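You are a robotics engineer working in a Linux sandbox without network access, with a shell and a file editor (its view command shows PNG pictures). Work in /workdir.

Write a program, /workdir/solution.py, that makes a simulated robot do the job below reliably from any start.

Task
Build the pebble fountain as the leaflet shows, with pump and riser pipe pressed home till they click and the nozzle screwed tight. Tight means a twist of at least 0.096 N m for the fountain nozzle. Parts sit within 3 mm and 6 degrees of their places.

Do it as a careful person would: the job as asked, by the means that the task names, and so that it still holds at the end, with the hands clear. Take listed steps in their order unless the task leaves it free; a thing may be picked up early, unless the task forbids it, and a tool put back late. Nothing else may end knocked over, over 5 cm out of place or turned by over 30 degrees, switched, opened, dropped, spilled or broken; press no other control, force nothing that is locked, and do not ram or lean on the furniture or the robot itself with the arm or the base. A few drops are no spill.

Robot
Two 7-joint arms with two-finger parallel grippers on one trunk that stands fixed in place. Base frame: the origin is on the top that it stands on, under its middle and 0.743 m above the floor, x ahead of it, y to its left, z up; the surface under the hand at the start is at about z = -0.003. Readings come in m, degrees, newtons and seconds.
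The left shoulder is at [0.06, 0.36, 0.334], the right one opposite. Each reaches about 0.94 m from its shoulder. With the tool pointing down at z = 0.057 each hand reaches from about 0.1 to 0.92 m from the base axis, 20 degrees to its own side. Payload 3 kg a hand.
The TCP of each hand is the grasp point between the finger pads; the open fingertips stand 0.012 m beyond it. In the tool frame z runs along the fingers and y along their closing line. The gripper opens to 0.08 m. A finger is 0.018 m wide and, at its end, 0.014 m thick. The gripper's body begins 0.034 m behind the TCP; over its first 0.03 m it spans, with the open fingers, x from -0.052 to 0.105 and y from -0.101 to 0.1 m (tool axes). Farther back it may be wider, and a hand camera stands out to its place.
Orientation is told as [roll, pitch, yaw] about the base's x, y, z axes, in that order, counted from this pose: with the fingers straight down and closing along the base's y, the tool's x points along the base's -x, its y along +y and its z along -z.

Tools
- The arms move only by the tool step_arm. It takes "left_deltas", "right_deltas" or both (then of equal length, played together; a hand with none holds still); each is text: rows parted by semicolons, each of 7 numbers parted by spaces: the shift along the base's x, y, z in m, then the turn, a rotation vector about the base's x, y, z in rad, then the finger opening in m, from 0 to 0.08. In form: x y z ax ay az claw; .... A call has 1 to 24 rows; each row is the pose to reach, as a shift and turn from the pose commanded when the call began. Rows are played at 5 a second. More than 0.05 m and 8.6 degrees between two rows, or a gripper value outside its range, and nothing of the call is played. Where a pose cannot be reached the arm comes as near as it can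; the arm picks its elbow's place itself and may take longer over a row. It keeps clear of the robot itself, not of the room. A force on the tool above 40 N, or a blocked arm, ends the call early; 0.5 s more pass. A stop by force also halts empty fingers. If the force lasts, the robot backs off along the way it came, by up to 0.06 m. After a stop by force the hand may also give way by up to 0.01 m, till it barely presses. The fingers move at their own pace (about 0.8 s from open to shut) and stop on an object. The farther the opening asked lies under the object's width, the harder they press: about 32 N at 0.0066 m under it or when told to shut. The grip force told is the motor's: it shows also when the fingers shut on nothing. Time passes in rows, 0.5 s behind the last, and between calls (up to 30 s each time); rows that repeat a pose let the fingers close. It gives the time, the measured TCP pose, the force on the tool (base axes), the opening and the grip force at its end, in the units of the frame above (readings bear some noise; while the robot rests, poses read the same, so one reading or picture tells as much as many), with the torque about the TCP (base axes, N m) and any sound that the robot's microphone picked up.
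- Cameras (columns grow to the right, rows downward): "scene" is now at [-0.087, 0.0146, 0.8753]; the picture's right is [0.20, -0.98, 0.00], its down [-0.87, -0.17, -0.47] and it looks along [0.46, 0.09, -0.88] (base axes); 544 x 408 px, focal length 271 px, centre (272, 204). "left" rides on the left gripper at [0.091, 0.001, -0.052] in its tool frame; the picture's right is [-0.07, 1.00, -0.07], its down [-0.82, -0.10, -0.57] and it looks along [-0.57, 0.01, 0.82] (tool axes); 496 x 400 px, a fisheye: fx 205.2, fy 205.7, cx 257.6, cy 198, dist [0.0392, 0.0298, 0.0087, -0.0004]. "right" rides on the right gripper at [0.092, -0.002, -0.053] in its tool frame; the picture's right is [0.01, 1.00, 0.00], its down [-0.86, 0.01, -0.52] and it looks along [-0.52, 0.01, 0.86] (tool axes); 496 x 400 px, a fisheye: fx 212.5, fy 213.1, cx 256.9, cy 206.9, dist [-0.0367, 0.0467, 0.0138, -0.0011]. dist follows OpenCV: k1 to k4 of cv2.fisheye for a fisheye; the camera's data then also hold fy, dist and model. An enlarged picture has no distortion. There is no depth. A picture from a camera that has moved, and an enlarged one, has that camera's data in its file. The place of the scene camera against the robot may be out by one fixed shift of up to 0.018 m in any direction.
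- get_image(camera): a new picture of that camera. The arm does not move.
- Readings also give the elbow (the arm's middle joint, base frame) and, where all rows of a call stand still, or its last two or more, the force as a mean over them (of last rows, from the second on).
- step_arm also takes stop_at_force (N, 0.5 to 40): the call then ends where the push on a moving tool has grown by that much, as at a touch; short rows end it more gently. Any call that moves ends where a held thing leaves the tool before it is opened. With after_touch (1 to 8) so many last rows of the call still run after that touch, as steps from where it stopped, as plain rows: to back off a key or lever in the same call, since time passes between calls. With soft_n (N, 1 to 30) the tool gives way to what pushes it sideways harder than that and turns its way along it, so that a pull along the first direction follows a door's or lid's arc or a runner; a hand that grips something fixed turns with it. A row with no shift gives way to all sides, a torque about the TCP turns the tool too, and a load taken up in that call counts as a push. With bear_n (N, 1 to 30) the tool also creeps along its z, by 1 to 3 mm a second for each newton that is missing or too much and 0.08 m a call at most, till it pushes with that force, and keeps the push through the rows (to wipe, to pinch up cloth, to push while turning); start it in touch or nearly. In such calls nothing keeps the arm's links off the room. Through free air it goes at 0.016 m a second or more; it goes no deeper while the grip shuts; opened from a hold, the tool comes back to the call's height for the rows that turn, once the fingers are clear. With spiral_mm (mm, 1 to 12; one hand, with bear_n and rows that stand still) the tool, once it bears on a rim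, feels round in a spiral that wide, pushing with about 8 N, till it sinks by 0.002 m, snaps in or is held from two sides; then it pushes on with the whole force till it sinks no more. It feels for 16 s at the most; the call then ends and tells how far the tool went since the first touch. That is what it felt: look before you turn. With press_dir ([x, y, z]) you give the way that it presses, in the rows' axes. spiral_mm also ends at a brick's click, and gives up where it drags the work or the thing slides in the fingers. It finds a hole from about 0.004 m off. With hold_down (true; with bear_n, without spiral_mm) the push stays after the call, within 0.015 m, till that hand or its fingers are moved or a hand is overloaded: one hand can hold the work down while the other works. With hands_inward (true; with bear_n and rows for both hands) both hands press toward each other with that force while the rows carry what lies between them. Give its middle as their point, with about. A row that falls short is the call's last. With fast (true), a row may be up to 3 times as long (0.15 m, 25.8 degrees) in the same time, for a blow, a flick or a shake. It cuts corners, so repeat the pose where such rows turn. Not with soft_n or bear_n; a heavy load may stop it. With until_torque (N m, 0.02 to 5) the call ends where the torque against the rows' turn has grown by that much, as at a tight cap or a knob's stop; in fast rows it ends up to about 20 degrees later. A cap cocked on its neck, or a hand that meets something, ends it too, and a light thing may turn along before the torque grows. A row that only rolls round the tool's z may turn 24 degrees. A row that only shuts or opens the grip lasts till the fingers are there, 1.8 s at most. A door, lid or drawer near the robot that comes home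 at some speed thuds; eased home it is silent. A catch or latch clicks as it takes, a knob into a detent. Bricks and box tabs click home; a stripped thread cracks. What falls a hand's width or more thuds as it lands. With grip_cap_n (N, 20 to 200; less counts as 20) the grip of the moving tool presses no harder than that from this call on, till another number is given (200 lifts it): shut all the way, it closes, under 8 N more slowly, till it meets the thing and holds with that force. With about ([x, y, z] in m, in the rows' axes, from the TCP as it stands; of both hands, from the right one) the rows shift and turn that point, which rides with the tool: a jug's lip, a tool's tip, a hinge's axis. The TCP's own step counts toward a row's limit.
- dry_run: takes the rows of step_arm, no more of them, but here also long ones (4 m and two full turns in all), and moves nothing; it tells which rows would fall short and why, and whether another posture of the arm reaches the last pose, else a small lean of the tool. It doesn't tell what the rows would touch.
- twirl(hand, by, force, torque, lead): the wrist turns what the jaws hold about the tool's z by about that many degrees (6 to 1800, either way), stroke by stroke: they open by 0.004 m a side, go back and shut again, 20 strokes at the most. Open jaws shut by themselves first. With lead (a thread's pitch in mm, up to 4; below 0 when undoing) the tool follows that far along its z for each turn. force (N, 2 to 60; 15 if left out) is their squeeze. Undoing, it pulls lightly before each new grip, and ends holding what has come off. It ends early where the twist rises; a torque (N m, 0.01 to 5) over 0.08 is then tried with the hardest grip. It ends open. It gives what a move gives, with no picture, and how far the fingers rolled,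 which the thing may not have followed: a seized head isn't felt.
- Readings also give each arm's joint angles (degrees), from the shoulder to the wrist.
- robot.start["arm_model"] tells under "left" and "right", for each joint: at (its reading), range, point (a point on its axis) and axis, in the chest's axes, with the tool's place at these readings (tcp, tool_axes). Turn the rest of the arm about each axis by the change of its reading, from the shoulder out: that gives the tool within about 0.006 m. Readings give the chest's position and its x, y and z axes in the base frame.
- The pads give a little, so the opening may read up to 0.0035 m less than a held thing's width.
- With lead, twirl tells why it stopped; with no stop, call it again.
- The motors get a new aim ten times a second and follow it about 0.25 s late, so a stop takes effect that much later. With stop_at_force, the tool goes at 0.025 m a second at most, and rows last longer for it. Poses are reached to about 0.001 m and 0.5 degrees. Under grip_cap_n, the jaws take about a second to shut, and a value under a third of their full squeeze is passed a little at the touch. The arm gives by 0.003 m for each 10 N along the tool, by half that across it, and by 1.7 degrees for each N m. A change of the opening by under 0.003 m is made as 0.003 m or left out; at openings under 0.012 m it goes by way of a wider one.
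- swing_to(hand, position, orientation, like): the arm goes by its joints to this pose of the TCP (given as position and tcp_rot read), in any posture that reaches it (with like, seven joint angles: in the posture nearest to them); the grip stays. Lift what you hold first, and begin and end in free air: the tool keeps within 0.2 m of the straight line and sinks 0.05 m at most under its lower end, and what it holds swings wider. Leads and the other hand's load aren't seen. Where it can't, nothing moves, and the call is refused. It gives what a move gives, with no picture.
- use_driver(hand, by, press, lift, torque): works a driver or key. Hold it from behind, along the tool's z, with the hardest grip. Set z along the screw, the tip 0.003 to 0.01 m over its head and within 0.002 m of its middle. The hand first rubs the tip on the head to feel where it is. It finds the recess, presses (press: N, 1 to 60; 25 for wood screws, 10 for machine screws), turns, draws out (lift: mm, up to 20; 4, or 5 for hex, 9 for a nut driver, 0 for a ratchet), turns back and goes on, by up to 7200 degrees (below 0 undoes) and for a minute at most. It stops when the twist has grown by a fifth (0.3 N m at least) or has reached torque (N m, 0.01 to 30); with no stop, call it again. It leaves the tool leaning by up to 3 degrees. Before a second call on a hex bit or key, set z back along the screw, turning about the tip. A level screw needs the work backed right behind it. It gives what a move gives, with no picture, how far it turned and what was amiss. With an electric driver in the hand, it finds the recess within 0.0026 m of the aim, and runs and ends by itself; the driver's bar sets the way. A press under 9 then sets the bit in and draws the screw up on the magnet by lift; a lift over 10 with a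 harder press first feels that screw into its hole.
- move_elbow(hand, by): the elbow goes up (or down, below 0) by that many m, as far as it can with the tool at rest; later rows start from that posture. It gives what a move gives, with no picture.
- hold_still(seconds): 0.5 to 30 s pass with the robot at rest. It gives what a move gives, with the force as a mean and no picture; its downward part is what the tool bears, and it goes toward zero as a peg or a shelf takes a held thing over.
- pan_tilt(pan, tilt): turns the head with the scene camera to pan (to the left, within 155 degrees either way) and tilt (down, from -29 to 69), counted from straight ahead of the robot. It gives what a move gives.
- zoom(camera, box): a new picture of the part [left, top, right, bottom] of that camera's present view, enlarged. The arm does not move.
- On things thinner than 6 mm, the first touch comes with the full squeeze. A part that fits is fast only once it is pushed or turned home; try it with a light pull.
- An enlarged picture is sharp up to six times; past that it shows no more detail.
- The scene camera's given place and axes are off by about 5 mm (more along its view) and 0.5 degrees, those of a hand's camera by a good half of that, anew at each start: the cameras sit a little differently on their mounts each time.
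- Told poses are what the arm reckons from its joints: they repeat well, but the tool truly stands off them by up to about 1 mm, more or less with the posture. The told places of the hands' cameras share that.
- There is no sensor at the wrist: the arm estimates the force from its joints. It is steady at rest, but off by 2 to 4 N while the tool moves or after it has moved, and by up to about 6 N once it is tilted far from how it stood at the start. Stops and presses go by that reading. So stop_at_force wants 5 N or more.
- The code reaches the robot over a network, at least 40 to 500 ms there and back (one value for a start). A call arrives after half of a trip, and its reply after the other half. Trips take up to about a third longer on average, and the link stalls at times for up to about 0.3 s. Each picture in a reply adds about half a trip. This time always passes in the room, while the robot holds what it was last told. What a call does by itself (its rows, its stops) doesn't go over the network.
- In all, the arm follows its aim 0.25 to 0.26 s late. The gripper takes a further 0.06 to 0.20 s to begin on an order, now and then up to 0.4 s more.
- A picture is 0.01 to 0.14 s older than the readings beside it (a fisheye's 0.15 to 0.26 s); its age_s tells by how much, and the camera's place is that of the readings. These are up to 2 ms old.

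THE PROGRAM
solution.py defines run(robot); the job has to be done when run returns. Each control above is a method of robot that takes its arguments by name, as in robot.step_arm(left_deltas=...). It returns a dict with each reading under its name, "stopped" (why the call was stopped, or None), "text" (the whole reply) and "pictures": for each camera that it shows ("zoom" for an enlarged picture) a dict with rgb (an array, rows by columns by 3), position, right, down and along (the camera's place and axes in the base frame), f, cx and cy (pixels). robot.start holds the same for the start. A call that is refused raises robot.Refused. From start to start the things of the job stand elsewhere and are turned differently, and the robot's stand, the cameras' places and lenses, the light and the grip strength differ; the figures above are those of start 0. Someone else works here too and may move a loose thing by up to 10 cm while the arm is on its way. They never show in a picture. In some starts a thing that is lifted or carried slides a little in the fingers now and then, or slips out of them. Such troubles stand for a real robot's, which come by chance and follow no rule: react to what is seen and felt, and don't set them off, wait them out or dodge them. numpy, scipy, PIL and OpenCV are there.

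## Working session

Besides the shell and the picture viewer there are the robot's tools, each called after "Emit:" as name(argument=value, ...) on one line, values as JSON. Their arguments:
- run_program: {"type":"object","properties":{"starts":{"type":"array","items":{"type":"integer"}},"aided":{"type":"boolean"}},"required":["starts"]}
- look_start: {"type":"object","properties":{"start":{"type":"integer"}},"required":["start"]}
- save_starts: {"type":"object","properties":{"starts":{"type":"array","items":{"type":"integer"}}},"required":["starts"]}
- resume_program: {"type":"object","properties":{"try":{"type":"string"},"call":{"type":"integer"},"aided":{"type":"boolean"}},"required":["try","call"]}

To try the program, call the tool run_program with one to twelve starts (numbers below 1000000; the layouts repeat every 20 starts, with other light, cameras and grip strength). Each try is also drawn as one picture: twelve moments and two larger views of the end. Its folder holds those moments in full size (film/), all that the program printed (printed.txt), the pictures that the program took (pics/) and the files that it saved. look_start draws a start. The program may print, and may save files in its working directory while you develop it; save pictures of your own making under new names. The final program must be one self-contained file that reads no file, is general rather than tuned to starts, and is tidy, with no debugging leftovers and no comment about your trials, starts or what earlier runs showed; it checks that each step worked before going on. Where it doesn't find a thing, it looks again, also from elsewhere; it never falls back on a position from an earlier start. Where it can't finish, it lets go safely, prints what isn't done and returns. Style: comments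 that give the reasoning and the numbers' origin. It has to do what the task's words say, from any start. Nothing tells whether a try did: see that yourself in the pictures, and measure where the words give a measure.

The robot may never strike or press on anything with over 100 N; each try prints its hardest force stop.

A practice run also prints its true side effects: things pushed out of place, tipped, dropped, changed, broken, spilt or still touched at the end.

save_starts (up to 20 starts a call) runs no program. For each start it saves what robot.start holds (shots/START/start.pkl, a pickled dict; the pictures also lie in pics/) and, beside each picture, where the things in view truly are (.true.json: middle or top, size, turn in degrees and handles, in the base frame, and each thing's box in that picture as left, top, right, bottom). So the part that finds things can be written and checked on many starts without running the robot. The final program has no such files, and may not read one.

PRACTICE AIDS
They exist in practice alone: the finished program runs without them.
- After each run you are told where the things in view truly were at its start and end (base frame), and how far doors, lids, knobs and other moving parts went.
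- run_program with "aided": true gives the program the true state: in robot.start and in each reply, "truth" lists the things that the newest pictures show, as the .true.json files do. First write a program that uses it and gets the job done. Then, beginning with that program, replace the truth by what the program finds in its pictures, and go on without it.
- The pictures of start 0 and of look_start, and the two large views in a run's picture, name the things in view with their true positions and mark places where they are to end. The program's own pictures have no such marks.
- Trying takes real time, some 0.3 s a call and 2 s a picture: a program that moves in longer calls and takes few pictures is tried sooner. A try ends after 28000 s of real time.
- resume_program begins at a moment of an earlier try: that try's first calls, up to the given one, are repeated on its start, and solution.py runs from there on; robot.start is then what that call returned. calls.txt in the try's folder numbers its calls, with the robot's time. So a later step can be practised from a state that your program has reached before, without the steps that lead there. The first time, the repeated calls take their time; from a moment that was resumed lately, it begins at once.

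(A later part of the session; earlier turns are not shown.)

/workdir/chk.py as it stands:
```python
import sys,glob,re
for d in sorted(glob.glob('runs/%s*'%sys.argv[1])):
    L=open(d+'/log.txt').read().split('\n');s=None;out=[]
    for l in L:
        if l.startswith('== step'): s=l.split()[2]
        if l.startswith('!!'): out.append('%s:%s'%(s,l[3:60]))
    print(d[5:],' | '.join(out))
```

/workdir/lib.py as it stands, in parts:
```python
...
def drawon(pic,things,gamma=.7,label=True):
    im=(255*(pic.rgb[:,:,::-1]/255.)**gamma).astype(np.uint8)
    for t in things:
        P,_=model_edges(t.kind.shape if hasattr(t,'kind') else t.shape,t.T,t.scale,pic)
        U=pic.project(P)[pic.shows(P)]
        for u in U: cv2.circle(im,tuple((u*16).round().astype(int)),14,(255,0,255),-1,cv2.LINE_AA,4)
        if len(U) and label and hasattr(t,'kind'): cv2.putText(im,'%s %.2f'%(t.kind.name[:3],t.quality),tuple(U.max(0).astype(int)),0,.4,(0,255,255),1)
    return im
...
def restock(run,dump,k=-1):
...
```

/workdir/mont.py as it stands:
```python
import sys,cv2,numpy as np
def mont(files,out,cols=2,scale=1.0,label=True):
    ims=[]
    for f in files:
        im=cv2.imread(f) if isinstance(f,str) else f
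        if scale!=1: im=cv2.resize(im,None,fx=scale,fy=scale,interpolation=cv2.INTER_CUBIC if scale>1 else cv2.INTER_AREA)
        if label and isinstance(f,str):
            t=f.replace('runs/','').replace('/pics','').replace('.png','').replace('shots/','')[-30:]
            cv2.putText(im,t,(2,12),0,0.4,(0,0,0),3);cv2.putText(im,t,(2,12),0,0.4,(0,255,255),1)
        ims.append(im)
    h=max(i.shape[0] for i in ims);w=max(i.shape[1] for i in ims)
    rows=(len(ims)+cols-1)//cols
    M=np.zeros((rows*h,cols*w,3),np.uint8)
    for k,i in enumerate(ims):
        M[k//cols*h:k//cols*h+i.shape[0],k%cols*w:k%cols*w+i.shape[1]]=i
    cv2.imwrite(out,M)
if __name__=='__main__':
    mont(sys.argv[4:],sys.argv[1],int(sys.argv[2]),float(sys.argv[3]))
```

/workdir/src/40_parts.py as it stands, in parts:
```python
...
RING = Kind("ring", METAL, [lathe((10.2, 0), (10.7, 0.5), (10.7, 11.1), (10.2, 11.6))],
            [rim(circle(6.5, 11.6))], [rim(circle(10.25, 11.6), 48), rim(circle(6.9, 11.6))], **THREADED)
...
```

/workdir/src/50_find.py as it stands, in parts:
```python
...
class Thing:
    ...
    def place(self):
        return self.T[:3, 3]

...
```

Emit:
run_program(starts=[121,123,124,125,127,130])

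```text
start 121: the program ran to its end; ended at 1938 s after 1101 calls; force stops 0; side effects: none; picture: runs/050_start121/film.png
truly, at the start (base frame, m): fountain basin middle [0.375, 0.143, 0.03], turned -98.0 degrees; filter cartridge middle [0.501, 0.022, 0.015], turned 147.0 degrees; filter cartridge middle [0.202, 0.015, 0.015], turned -48.0 degrees; fountain deck middle [0.208, 0.479, 0.008], turned -91.0 degrees; candle cup middle [0.361, -0.188, 0.005], turned -77.0 degrees; tea light middle [0.22, -0.067, 0.006], turned 49.0 degrees; candle cup middle [0.423, -0.064, 0.005], turned -138.0 degrees; tea light middle [0.511, -0.138, 0.006], turned -137.0 degrees; grey pebble middle [0.354, -0.277, 0.007], turned -178.0 degrees; red pebble middle [0.124, -0.058, 0.007], turned -17.0 degrees; spacer ring middle [0.555, 0.246, 0.004], turned -122.0 degrees; white pebble middle [0.459, -0.196, 0.007], turned -156.0 degrees; black pebble middle [0.062, -0.222, 0.007], turned 93.0 degrees; spacer ring middle [0.402, 0.487, 0.014], turned 64.0 degrees; yellow pebble middle [0.486, 0.089, 0.006], turned 80.0 degrees; fountain pump middle [0.233, 0.107, 0.018], turned -151.0 degrees
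truly, at the end (base frame, m): fountain basin middle [0.374, 0.143, 0.03], turned -98.0 degrees; fountain deck middle [0.374, 0.143, 0.062], turned -98.0 degrees; candle cup middle [0.361, 0.053, 0.062], turned 155.0 degrees; tea light middle [0.386, 0.233, 0.068], turned 177.0 degrees; candle cup middle [0.386, 0.233, 0.062], turned 19.0 degrees; tea light middle [0.361, 0.053, 0.068], turned -84.0 degrees; grey pebble middle [0.375, 0.142, 0.081], turned -98.0 degrees; red pebble middle [0.375, 0.142, 0.111], turned -73.0 degrees; white pebble middle [0.373, 0.144, 0.14], turned -118.0 degrees; black pebble middle [0.374, 0.144, 0.169], turned -82.0 degrees; yellow pebble middle [0.375, 0.144, 0.197], turned -108.0 degrees; fountain nozzle middle [0.374, 0.143, 0.219], turned -4.0 degrees
the deck slipped out of the fingers
the red pebble slipped out of the fingers
the white pebble slipped out of the fingers
the ring slipped out of the fingers
the black pebble slipped out of the fingers
the black pebble slipped out of the fingers
The fountain is built.
steps 19 calls 1101 real 1697 cpu 236 MB 485

start 123: the program ran to its end; ended at 1617 s after 801 calls; force stops 0; side effects: none; picture: runs/050_start123/film.png
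truly, at the start (base frame, m): fountain basin middle [0.393, -0.2, 0.028], turned -86.0 degrees; filter cartridge middle [0.157, 0.071, 0.013], turned -146.0 degrees; filter cartridge middle [0.213, 0.057, 0.013], turned 145.0 degrees; fountain deck middle [0.174, 0.204, 0.007], turned 13.0 degrees; candle cup middle [0.365, -0.537, 0.003], turned 70.0 degrees; tea light middle [0.518, -0.231, 0.005], turned -16.0 degrees; candle cup middle [0.296, -0.428, 0.003], turned -164.0 degrees; tea light middle [0.401, -0.364, 0.005], turned 141.0 degrees; grey pebble middle [0.515, -0.359, 0.006], turned -175.0 degrees; spacer ring middle [0.495, -0.072, 0.003], turned -129.0 degrees; red pebble middle [0.443, -0.511, 0.006], turned 117.0 degrees; spacer ring middle [0.581, 0.185, 0.003], turned -125.0 degrees; white pebble middle [0.259, -0.529, 0.005], turned -125.0 degrees; spacer ring middle [0.356, 0.037, 0.003], turned -64.0 degrees; black pebble middle [0.516, -0.666, 0.005], turned -163.0 degrees; spacer ring middle [0.549, -0.014, 0.003], turned 2.0 degrees
truly, at the end (base frame, m): fountain basin middle [0.393, -0.199, 0.028], turned -86.0 degrees; fountain deck middle [0.393, -0.199, 0.059], turned 94.0 degrees; candle cup middle [0.365, -0.537, 0.003], turned 70.0 degrees; tea light middle [0.518, -0.231, 0.005], turned -16.0 degrees; candle cup middle [0.296, -0.428, 0.003], turned -164.0 degrees; tea light middle [0.401, -0.364, 0.005], turned 141.0 degrees; grey pebble middle [0.394, -0.2, 0.077], turned -86.0 degrees; red pebble middle [0.393, -0.201, 0.106], turned -62.0 degrees; white pebble middle [0.392, -0.199, 0.135], turned -106.0 degrees; black pebble middle [0.392, -0.198, 0.163], turned -71.0 degrees; yellow pebble middle [0.126, -0.173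, 0.005], turned 127.0 degrees; riser pipe middle [0.393, -0.199, 0.122], turned -87.0 degrees; fountain nozzle middle [0.34, 0.04, 0.009], turned -128.0 degrees
the grey pebble slipped out of the fingers
the ring slipped out of the fingers
the ring is not where it seemed to be
no ring can be reached
the ring is not where it seemed to be
no ring can be reached
8, in mat_tone
    found = picture.sample(picture.project(points[picture.shows(points)])[None], tones(picture))[0]
            ~~~~~~~~~~~~~~^^^^^^^^^^^^^^^^^^^^^^^^^^^^^^^^^^^^^^^^^^^^^^^^^^^^^^^^^^^^^^^^^^^^^^
  File "solution.py", line 375, in sample
    return cv2.remap(image, np.clip(pixels, -9, 9999).astype(np.float32), None, cv2.INTER_LINEAR,
           ~~~~~~~~~^^^^^^^^^^^^^^^^^^^^^^^^^^^^^^^^^^^^^^^^^^^^^^^^^^^^^^^^^^^^^^^^^^^^^^^^^^^^^
                     borderMode=cv2.BORDER_REPLICATE)
                     ^^^^^^^^^^^^^^^^^^^^^^^^^^^^^^^^
cv2.error: OpenCV(4.12.0) /io/opencv/modules/imgproc/src/imgwarp.cpp:1703: error: (-215:Assertion failed) !_map1.empty() in function 'remap'


steps 12 calls 801 real 1212 cpu 215 MB 557

start 124: the program ran to its end; ended at 1181 s after 684 calls; force stops 0; side effects: none; picture: runs/050_start124/film.png
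truly, at the start (base frame, m): fountain basin middle [0.227, 0.113, 0.025], turned 5.0 degrees; filter cartridge middle [0.021, 0.199, 0.01], turned 131.0 degrees; filter cartridge middle [0.093, -0.111, 0.01], turned 179.0 degrees; fountain deck middle [0.21, 0.339, 0.004], turned -77.0 degrees; candle cup middle [0.46, -0.204, 0.0], turned -47.0 degrees; tea light middle [0.25, -0.037, 0.002], turned -12.0 degrees; candle cup middle [0.41, -0.281, 0.0], turned 4.0 degrees; tea light middle [0.43, 0.034, 0.002], turned -91.0 degrees; grey pebble middle [0.297, -0.156, 0.003], turned -87.0 degrees; red pebble middle [0.45, -0.113, 0.003], turned 151.0 degrees; white pebble middle [0.307, -0.273, 0.002], turned -51.0 degrees; spacer ring middle [0.459, 0.278, 0.0], turned -49.0 degrees; black pebble middle [0.122, -0.237, 0.002], turned 14.0 degrees; spacer ring middle [0.513, 0.427, 0.0], turned -62.0 degrees; yellow pebble middle [0.014, -0.155, 0.002], turned -79.0 degrees; fountain pump middle [0.182, -0.15, 0.013], turned 118.0 degrees
truly, at the end (base frame, m): fountain basin middle [0.227, 0.113, 0.025], turned 5.0 degrees; filter cartridge middle [0.189, 0.11, 0.021], turned 5.0 degrees; filter cartridge middle [0.265, 0.116, 0.02], turned -175.0 degrees; fountain deck middle [0.228, 0.316, 0.008], turned -74.0 degrees; candle cup middle [0.46, -0.204, 0.0], turned -47.0 degrees; tea light middle [0.25, -0.037, 0.002], turned -12.0 degrees; candle cup middle [0.41, -0.281, 0.0], turned 4.0 degrees; tea light middle [0.43, 0.034, 0.002], turned -91.0 degrees; grey pebble middle [0.297, -0.156, 0.003], turned -87.0 degrees; red pebble middle [0.45, -0.113, 0.003], turned 151.0 degrees; white pebble middle [0.307, -0.273, 0.002], turned -51.0 degrees; black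 pebble middle [0.122, -0.237, 0.002], turned 14.0 degrees; yellow pebble middle [0.014, -0.155, 0.002], turned -79.0 degrees; fountain pump middle [0.227, 0.113, 0.023], turned -175.0 degrees; riser pipe middle [0.227, 0.113, 0.119], turned 107.0 degrees; fountain nozzle middle [0.397, -0.025, 0.005], turned 63.0 degrees
the fingers did not close on the pump
the deck slipped out of the fingers
the deck slipped out of the fingers
the fingers met something beside the deck
the fingers met something beside the deck
the fingers met something beside the deck
the fingers met something beside the deck
the fingers met something beside the deck
the fingers met something beside the deck
Not done: deck, grey pebble, ring, red pebble, ring, white pebble, ring, black pebble, ring, yellow pebble, nozzle, cup, cup, tea light, tea light
steps 4 calls 684 real 1023 cpu 333 MB 504

start 125: the program ran to its end; ended at 1958 s after 1236 calls; force stops 0; side effects: tf light0 broken; picture: runs/050_start125/film.png
truly, at the start (base frame, m): fountain basin middle [0.384, 0.085, 0.021], turned -107.0 degrees; filter cartridge middle [0.139, 0.061, 0.007], turned -85.0 degrees; filter cartridge middle [0.12, -0.19, 0.007], turned 1.0 degrees; fountain deck middle [0.255, 0.391, 0.001], turned 174.0 degrees; candle cup middle [0.242, -0.352, -0.003], turned -154.0 degrees; tea light middle [0.536, 0.119, -0.001], turned -148.0 degrees; candle cup middle [0.16, -0.264, -0.003], turned 88.0 degrees; tea light middle [0.533, 0.009, -0.001], turned 153.0 degrees; grey pebble middle [0.364, -0.153, 0.0], turned 33.0 degrees; spacer ring middle [0.546, 0.524, -0.003], turned 134.0 degrees; red pebble middle [0.375, -0.267, 0.0], turned -174.0 degrees; spacer ring middle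 [0.531, 0.241, -0.003], turned -157.0 degrees; white pebble middle [0.195, -0.127, -0.001], turned -156.0 degrees; spacer ring middle [0.591, 0.202, -0.003], turned -141.0 degrees; black pebble middle [0.012, -0.107, -0.001], turned -34.0 degrees; spacer ring middle [0.527, 0.182, -0.003], turned -91.0 degrees
truly, at the end (base frame, m): fountain basin middle [0.384, 0.085, 0.021], turned -107.0 degrees; fountain deck middle [0.384, 0.085, 0.051], turned 73.0 degrees; candle cup middle [0.409, 0.167, 0.052], turned -36.0 degrees; tea light middle [0.535, 0.119, -0.001], turned -147.0 degrees; candle cup middle [0.359, 0.003, 0.052], turned -38.0 degrees; tea light middle [0.41, 0.166, 0.057], turned 122.0 degrees; grey pebble middle [0.384, 0.083, 0.069], turned -106.0 degrees; red pebble middle [0.384, 0.083, 0.097], turned -82.0 degrees; white pebble middle [0.383, 0.084, 0.124], turned -127.0 degrees; black pebble middle [0.383, 0.086, 0.152], turned -92.0 degrees; yellow pebble middle [0.384, 0.085, 0.178], turned -117.0 degrees; fountain nozzle middle [0.384, 0.085, 0.198], turned 150.0 degrees
the deck slipped out of the fingers
the deck slipped out of the fingers
the fingers did not close on the tea light
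no tea light can be reached
the fingers did not close on the tea light
the tea light is no longer where it was
no tea light can be reached
the fingers did not close on the tea light
no tea light can be reached
the fingers did not close on the tea light
no tea light can be reached
Not done: tea light
steps 18 calls 1236 real 1688 cpu 272 MB 566

start 127: the program ran to its end; ended at 1408 s after 853 calls; force stops 0; side effects: none; picture: runs/050_start127/film.png
truly, at the start (base frame, m): fountain basin middle [0.375, 0.102, 0.027], turned -88.0 degrees; filter cartridge middle [0.526, 0.213, 0.012], turned 159.0 degrees; filter cartridge middle [0.506, 0.118, 0.012], turned 140.0 degrees; fountain deck middle [0.347, 0.456, 0.005], turned -88.0 degrees; candle cup middle [0.405, -0.194, 0.002], turned -96.0 degrees; tea light middle [0.257, 0.036, 0.003], turned -87.0 degrees; candle cup middle [0.39, -0.315, 0.002], turned 94.0 degrees; tea light middle [0.299, -0.344, 0.003], turned 63.0 degrees; grey pebble middle [0.099, -0.174, 0.004], turned 128.0 degrees; spacer ring middle [0.579, 0.112, 0.001], turned -95.0 degrees; red pebble middle [0.26, -0.136, 0.004], turned -143.0 degrees; spacer ring middle [0.521, 0.028, 0.001], turned -33.0 degrees; white pebble middle [0.22, -0.254, 0.004], turned 45.0 degrees; spacer ring middle [0.499, 0.534, 0.001], turned -146.0 degrees; black pebble middle [0.107, -0.072, 0.004], turned 51.0 degrees; spacer ring middle [0.471, 0.493, 0.011], turned -158.0 degrees
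truly, at the end (base frame, m): fountain basin middle [0.375, 0.102, 0.027], turned -88.0 degrees; fountain deck middle [0.375, 0.101, 0.059], turned -88.0 degrees; candle cup middle [0.372, 0.192, 0.059], turned -50.0 degrees; tea light middle [0.372, 0.192, 0.065], turned 95.0 degrees; candle cup middle [0.377, 0.01, 0.059], turned 21.0 degrees; tea light middle [0.377, 0.011, 0.065], turned 6.0 degrees; grey pebble middle [0.376, 0.1, 0.078], turned -88.0 degrees; red pebble middle [0.376, 0.1, 0.108], turned -64.0 degrees; spacer ring middle [0.375, 0.102, 0.151], turned -31.0 degrees; white pebble middle [0.374, 0.102, 0.137], turned -108.0 degrees; spacer ring middle [0.375, 0.102, 0.18], turned -144.0 degrees; black pebble middle [0.374, 0.103, 0.166], turned -74.0 degrees; yellow pebble middle [0.375, 0.102, 0.194], turned -98.0 degrees; riser pipe middle [0.375, 0.102, 0.124], turned -111.0 degrees; fountain nozzle middle [0.375, 0.102, 0.216], turned -60.0 degrees
The fountain is built.
steps 19 calls 853 real 1238 cpu 107 MB 389

start 130: the program ran to its end; ended at 2109 s after 1151 calls; force stops 0; side effects: tf light1 broken; picture: runs/050_start130/film.png
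truly, at the start (base frame, m): fountain basin middle [0.336, 0.132, 0.03], turned -81.0 degrees; filter cartridge middle [0.123, 0.173, 0.016], turned 19.0 degrees; filter cartridge middle [0.16, 0.128, 0.016], turned -107.0 degrees; fountain deck middle [0.225, 0.415, 0.009], turned 100.0 degrees; candle cup middle [0.215, 0.013, 0.006], turned 102.0 degrees; tea light middle [0.367, -0.055, 0.007], turned -116.0 degrees; candle cup middle [0.202, -0.366, 0.006], turned -124.0 degrees; tea light middle [0.42, -0.127, 0.007], turned -107.0 degrees; grey pebble middle [0.279, -0.126, 0.008], turned -67.0 degrees; spacer ring middle [0.522, 0.305, 0.005], turned -61.0 degrees; red pebble middle [0.521, -0.16, 0.008], turned 25.0 degrees; spacer ring middle [0.538, 0.466, 0.005], turned -64.0 degrees; white pebble middle [0.502, 0.106, 0.008], turned 152.0 degrees; spacer ring middle [0.526, 0.248, 0.005], turned -88.0 degrees; black pebble middle [0.369, -0.221, 0.008], turned 16.0 degrees; spacer ring middle [0.47, 0.268, 0.005], turned 87.0 degrees
truly, at the end (base frame, m): fountain basin middle [0.335, 0.132, 0.03], turned -81.0 degrees; fountain deck middle [0.335, 0.132, 0.06], turned 99.0 degrees; tea light middle [0.322, 0.216, 0.065], turned 28.0 degrees; candle cup middle [0.347, 0.047, 0.06], turned 155.0 degrees; tea light middle [0.42, -0.128, 0.007], turned -107.0 degrees; grey pebble middle [0.336, 0.132, 0.077], turned -82.0 degrees; spacer ring middle [0.335, 0.132, 0.091], turned -53.0 degrees; red pebble middle [0.336, 0.131, 0.105], turned -56.0 degrees; spacer ring middle [0.335, 0.132, 0.119], turned -55.0 degrees; white pebble middle [0.335, 0.132, 0.133], turned -100.0 degrees; spacer ring middle [0.335, 0.132, 0.173], turned -50.0 degrees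; black pebble middle [0.334, 0.133, 0.16], turned -67.0 degrees; spacer ring middle [0.335, 0.132, 0.146], turned 6.0 degrees; yellow pebble middle [0.336, 0.133, 0.187], turned -91.0 degrees; fountain nozzle middle [0.335, 0.132, 0.207], turned -60.0 degrees; centre column middle [0.391, 0.69, 0.067], turned 101.0 degrees
the fingers did not close on the tea light
no tea light can be reached
the fingers did not close on the tea light
the tea light is not where it seemed to be
the tea light is not where it seemed to be
the tea light is not where it seemed to be
the tea light is not where it seemed to be
the fingers did not close on the tea light
Not done: tea light
steps 18 calls 1151 real 1685 cpu 230 MB 577
```

```bash
cd /workdir; for s in 121 124 125 123; do echo $s; grep -B2 "^!!.*slipped" runs/050_start$s/log.txt | grep -v '^--' | sed 's/  */ /g; s/STOP stopped in//; s/(.* hand): the held.*//; s/out of the fingers//' | cut -c1-120; done; for s in 125 130; do grep -B3 "^!!.*did not close" runs/050_start$s/log.txt | grep "jaws" | cut -c1-120 | head -2; done; grep -h -A40 "^== step 1[78]" runs/0[45]*/log.txt | grep "jaws<take" | awk '{print $NF}' | sort | uniq -c | tr '\n' ' '
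```

```text
121
213 340 withdraw<travel<visit l [209.7 478.2 77.1] F [0.0, -2.5, -14.1] w 0.0296 
214 342 swing_to<travel<visit<insert l [209.9 478.7 175.9] F [-0.5, -1.1, 1.5] w 0.0 STOP stopped 
!! the deck slipped 
407 674 swing_to<travel<visit<insert l [667.3 221.3 303.8] F [1.6, 0.2, -2.7] w 0.05 
408 677 swing_to<travel<visit<insert l [686.2 163.9 330.1] F [0.6, -1.4, 1.7] w 0.003 STOP stopped 
!! the red pebble slipped 
529 886 withdraw<travel<visit l [ 457.2 -198. 77.2] F [0.5, -0.7, -2.1] w 0.0466 
530 888 swing_to<travel<visit<insert l [ 465. -169.6 125.6] F [1.3, 0.3, 1.6] w 0.0 STOP stopped 
!! the white pebble slipped 
 fit 10_073_take ring sup 0.97/0.84 mv [ 0.1 0.1 -0.2 -0.1] at [198.1 198.9 -2.4] 0.0 sc 1.026
606 1012 move<rise<take l [198.1 196.7 49.7] F [1.0, 0.0, 1.3] w 0.0  row 5 
!! the ring slipped 
 fit 11_080_take black pebble sup 0.68/0.43 mv [ 0.3 3.3 0.8 -2.2 0.2] at [ 61.7 -215.2 -1.4] 91.5 sc 1.028
687 1150 move<rise<take l [ 61.4 -219.2 54.7] F [1.4, -0.2, -0.5] w 0.0204  row 7 
!! the black pebble slipped 
 fit 11_084_take black pebble sup 0.62/0.49 mv [-0.1 -0.1 -0.6 0.1 -0.2] at [580.6 219.1 -2.8] 53.0 sc 1.025
753 1266 move<rise<take l [581.7 221.2 54.1] F [-0.1, -0.7, 1.6] w 0.0263  row 7 
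!! the black pebble slipped 
124
359 596 move<rise<take r [211. 336.4 51.7] F [-3.5, -1.9, -5.7] w 0.0283 
360 597 withdraw<travel<visit r [211.1 337.8 122.8] F [-3.2, -0.8, 1.9] w 0.0  row 4 
!! the deck slipped 
402 671 move<rise<take r [219.6 323.3 51.8] F [-2.2, -2.0, -4.2] w 0.0286 
403 672 withdraw<travel<visit r [220.1 323.4 131.2] F [-1.3, -0.3, 1.3] w 0.0  row 4 
!! the deck slipped 
125
269 423 withdraw<travel<visit l [255.7 392.1 68.7] F [-0.5, 3.6, -13.0] w 0.0277 
270 424 swing_to<travel<visit<insert l [260.8 391.4 120.2] F [2.0, 1.5, -0.9] w 0.0 STOP stopped 
!! the deck slipped 
310 493 withdraw<travel<visit l [259.9 374.8 68.5] F [-1.2, 1.2, -12.9] w 0.0277 
311 494 swing_to<travel<visit<insert l [263.9 374. 111.6] F [1.1, 1.9, -0.7] w 0.0 STOP stopped 
!! the deck slipped 
123
 fit 05_036_take grey pebble sup 0.79/0.49 mv [-0.7 -0. -0.3 -0.2 -0.1] at [ 515.8 -357.2 -3.3] -174.5 sc 0.998
290 587 move<rise<take r [ 516.1 -357.3 51.1] F [1.5, 1.1, 0.5] w 0.0288  row 7 
!! the grey pebble slipped 
387 792 move<rise<take r [354.6 39.2 54. ] F [0.0, 1.2, -2.2] w 0.0204 
388 795 swing_to<travel<visit<insert r [432.5 -94.8 248. ] F [-2.1, 1.8, -1.9] w 0.0 STOP stopped 
!! the ring slipped 
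825 1385 jaws<take<take<fetch l [537.8 119.5  12.5] F [1.7, 1.8, -0.2] w 0.0314  
826 1387 jaws<take<take<fetch l [537.8 119.5  12.5] F [1.8, 1.8, -0.3] w 0.0434  
822 1546 jaws<take<take<fetch l [ 417.2 -128.7   21.4] F [-2.7, 1.0, 1.5] w 0.0311  
823 1548 jaws<take<take<fetch l [ 417.2 -128.7   21.4] F [-2.8, 1.0, 1.5] w 0.043  
      2 0.0       1 0.0302       2 0.0305       1 0.031       1 0.0311       1 0.0314       1 0.0319       1 0.0324       1 0.0335       3 0.0342       1 0.0343       1 0.0344       1 0.0348       2 0.0349       2 0.0354       2 0.0355       1 0.0356       3 0.0359       3 0.036       1 0.0429       2 0.043       4 0.0434       1 0.0437 
```

```bash
cd /workdir; python3 chk.py 050*123; ls runs/050_start123/film | tail -3; grep -E "^== step|in plan|fit.*examine" runs/050_start123/log.txt | tail -22 | cut -c1-130; cat > tmp/a.py <<'E'
from lib import *
d=sorted(glob.glob('runs/050*123/t*.pkl'))[-1]
W,A,P=restock('050*123',os.path.basename(d)[:-4],-2)
print([(t.kind.name,t.place.round(2).tolist(),round(t.quality,2)) for t in W.loose if t.kind.whole is RING])
ims=[cv2.resize(drawon(P[i],W.loose),(640,480)) for i in (2,6,10,14)]
cv2.imwrite('tmp/a.png',np.vstack([np.hstack(ims[:2]),np.hstack(ims[2:])]))
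E
./py tmp/a.py
```

```text
050_start123 5:the grey pebble slipped out of the fingers | 6:the ring slipped out of the fingers | 6:the ring is not where it seemed to be | 12:no ring can be reached | 12:the ring is not where it seemed to be | 12:no ring can be reached
09_1174s.png
10_1427s.png
11_1617s.png
== step 6 ring call 453 cpu 147 loose 13
  fit 06_048_examine0 ring sup 0.82/0.71 mv [ 0.2  0.1 -0.8] at [495.  -72.   -3.7] -0.0 sc 0.999
== step 7 red pebble call 485 cpu 151 loose 12
  fit 07_053_examine0 red pebble sup 0.94/0.46 mv [-0.5 -0.1 -0.   0. ] at [ 443.9 -512.2   -3. ] 116.7 sc 0.999
== step 8 ring call 521 cpu 152 loose 11
  fit 08_059_examine0 ring sup 0.81/0.71 mv [-0.   0.3 -1.2] at [549.  -14.2  -4.1] -0.0 sc 0.999
== step 9 white pebble call 550 cpu 155 loose 10
  fit 09_064_examine0 white pebble sup 0.95/0.60 mv [ 0.3  0.4  0.2 -0.1] at [ 259.  -529.4   -2.8] -125.2 sc 0.999
== step 10 ring call 588 cpu 157 loose 9
  in plan 5.6 fit right lean 30 [ 0.58  0.19 -0.  ] [ 0.39 -0.2   0.14] 0s
  fit 10_070_examine0 ring sup 0.86/0.64 mv [ 0.6  0.1 -0.2] at [581.1 185.3  -3.2] 20.0 sc 0.999
  fit 10_071_examine0 ring sup 0.86/0.81 mv [ 0.2  0.6 -1. ] at [581.3 184.6  -4. ] 20.0 sc 0.999
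== step 11 black pebble call 626 cpu 160 loose 8
  fit 11_076_examine0 black pebble sup 0.73/0.58 mv [-0.1  0.2 -0.1  0.3] at [ 515.5 -666.5   -3. ] -162.9 sc 0.999
== step 12 ring call 662 cpu 161 loose 7
  in plan none ring
== step 12 ring call 698 cpu 185 loose 7
  fit 12_082_examine0 ring sup 0.87/0.65 mv [-0.5 -0.7 -0.2] at [243.  -30.1  -3.1] 0.0 sc 0.999
== step 12 ring call 744 cpu 211 loose 7
  in plan none ring
  fit 12_083_examine0 ring sup 0.86/0.66 mv [-0.  -0.  -0.2] at [243.1 -30.3  -3.2] -0.0 sc 0.999
  in plan none ring
stock 20s 19 pics
[('ring', [0.24, -0.03, -0.0], np.float64(0.54))]
```

View /workdir/tmp/a.png

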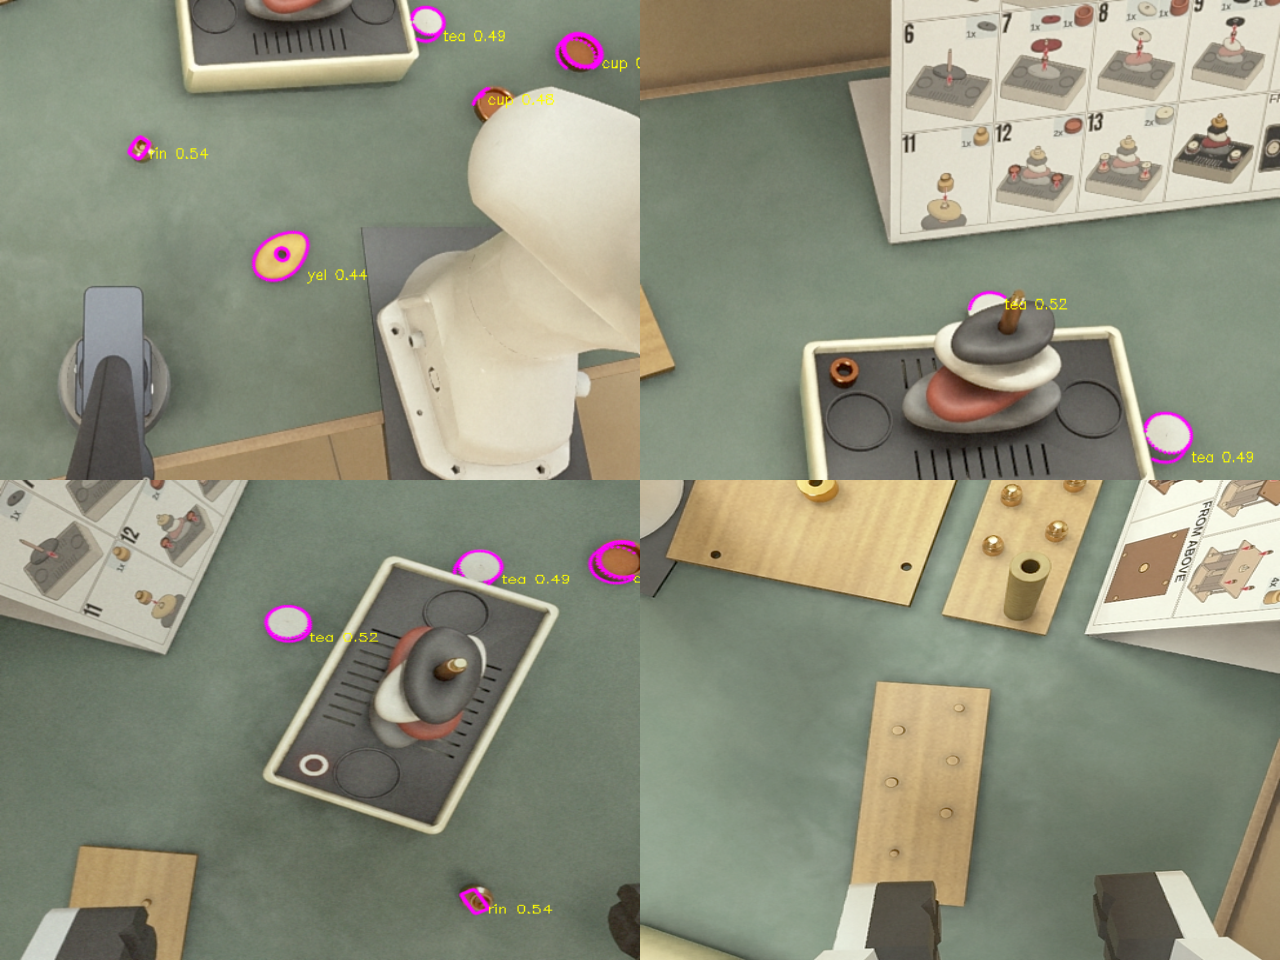

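```bash
cd /workdir; sed -n 1,101p src/20_cam.py; grep -h -A40 "^== step 1[56]" runs/0[45]*/log.txt | grep "jaws<take" | awk '{print $NF}' | sort | uniq -c | tr -s ' \n' ' '
```

```text
# ---------------------------------------------------------------- pictures

DARK_LEVEL = 12.0  # grey levels added before the logarithm, to keep down the grain in the dark
# Hue counts double against lightness: an edge in hue is never a shadow's.
OPPONENT = np.array([[1 / 3, 1 / 3, 1 / 3], [1.5, -1.5, 0], [0.5, 0.5, -1]], np.float32)


class Picture:
    """A picture with its camera.

    `mount` corrects the camera's told pose, in the frame of the `carrier` (a hand, or the camera itself).
    The boxes in `screens`, at first those of the `robot`, hide what is behind them.
    """

    def __init__(self, data, carrier=None, mount=np.eye(4), robot=(), whole=True):
        self.rgb = np.ascontiguousarray(data["rgb"], np.uint8)
        self.size = np.array(self.rgb.shape[1::-1])
        told = pose(data["position"], np.array([data["right"], data["down"], data["along"]]).T)
        self.carrier = told if carrier is None else carrier
        self.bracket = inverse(self.carrier) @ told
        self.remount(mount)
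        self.focal = np.array([data["f"], data.get("fy", data["f"])])
        self.centre = np.array([data["cx"], data["cy"]]) - 0.5  # told from the picture's corner
        self.dist = data.get("dist")
        self.robot, self.screens, self.whole = robot, list(robot), whole
        self.tints = self.bare = None

    def remount(self, mount):
        self.mount, self.T = mount, self.carrier @ mount @ self.bracket

    @property
    def eye(self):
        return self.T[:3, 3]

    def project(self, points):
        """Pixels of base-frame points; those behind the camera land far outside."""
        c = (np.asarray(points, float) - self.eye) @ self.T[:3, :3]
        if self.dist is None:
            return self.centre + self.focal * c[..., :2] / np.maximum(c[..., 2:], 1e-4)
        r = np.hypot(c[..., 0], c[..., 1]) + 1e-12
        a = np.minimum(np.arctan2(r, c[..., 2]), 1.6)
        a = a * np.polyval(np.r_[self.dist[::-1], 1], a * a)
        return self.centre + self.focal * c[..., :2] * (a / r)[..., None]

    def holds(self, pixels, margin=4):
        inside = np.all((pixels >= margin) & (pixels <= self.size - 1 - margin), -1)
        if self.dist is not None:  # a fisheye's picture ends at a circle nearly as wide as its frame
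            inside &= np.linalg.norm(pixels - self.centre, axis=-1) < 0.47 * self.size[0]
        return inside

    def shows(self, points, screens=None):
        """Which points lie in the picture with no screen between them and the lens."""
        seen = self.holds(self.project(points))
        if len(points) and self.screens:
            boxes, middle = np.array(screens or self.screens), points.mean(0)
            aside = np.cross(boxes[:, :3, 3] - self.eye, unit(middle - self.eye))
            room = np.linalg.norm(aside, axis=1) - np.linalg.norm(boxes[:, :3, :3], axis=(1, 2))
            housing = 0.02 / np.linalg.norm(points - self.eye, axis=1)
            for into in np.linalg.inv(boxes[room < np.linalg.norm(points - middle, axis=1).max()]):
                rays = into[:3, :3] @ (points - self.eye).T + 1e-12
                closest, half = -apply(into, self.eye)[:, None] / rays, 1 / abs(rays)
                enter, leave = (closest - half).max(0), (closest + half).min(0)
                seen &= (enter < housing) | (enter > np.minimum(leave, 1))
        return seen

    def frame(self, points):
        """The box for an enlarged picture of some points."""
        pixels = self.project(points)
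        low = np.clip(pixels.min(0), 0, self.size - 40)
        return np.r_[low, np.clip(pixels.max(0), low + 40, self.size)].astype(int).tolist()

    def sample(self, pixels, image):
        return cv2.remap(image, np.clip(pixels, -9, 9999).astype(np.float32), None, cv2.INTER_LINEAR,
                         borderMode=cv2.BORDER_REPLICATE)

    def marked(self, points, mask):
        """Which points fall on the true pixels of a mask."""
        pixels = self.project(points)
        u = np.clip(np.rint(pixels), 0, self.size - 1).astype(int)
        return mask[u[..., 1], u[..., 0]] & self.holds(pixels, 0)

    def silhouette(self, clouds, grow=0):
        """The mask of some convex clouds, grown by so many pixels."""
        mask = np.zeros(self.rgb.shape[:2], np.uint8)
        for cloud in clouds:
            if self.dist is not None and len(cloud) < 10:  # a fisheye bends long straight edges
                cloud = np.linspace(cloud[:, None], cloud[None], 7).reshape(-1, 3)
            pixels = self.project(cloud)
            if self.holds(pixels, 0).any():
                cv2.fillConvexPoly(mask, cv2.convexHull(np.rint(pixels.clip(-9999, 9999)).astype(np.int32)), 1)
        return cv2.dilate(mask, disc(grow)) > 0

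    def smooth(self, blur=1.0):
        return cv2.GaussianBlur(self.rgb.astype(np.float32), (0, 0), blur)


def disc(radius):
    steps = np.arange(-int(radius + 0.5), int(radius + 0.5) + 1)
    return np.uint8(np.hypot(*np.meshgrid(steps, steps)) <= radius + 0.5)
 3 0.0426 1 0.0428 5 0.0435 1 0.0437 1 0.044 1 0.0442 1 0.0444 1 0.0448 3 0.045 1 0.0451 2 0.0452 1 0.0455 1 0.0456 3 0.0458 2 0.0459 
```

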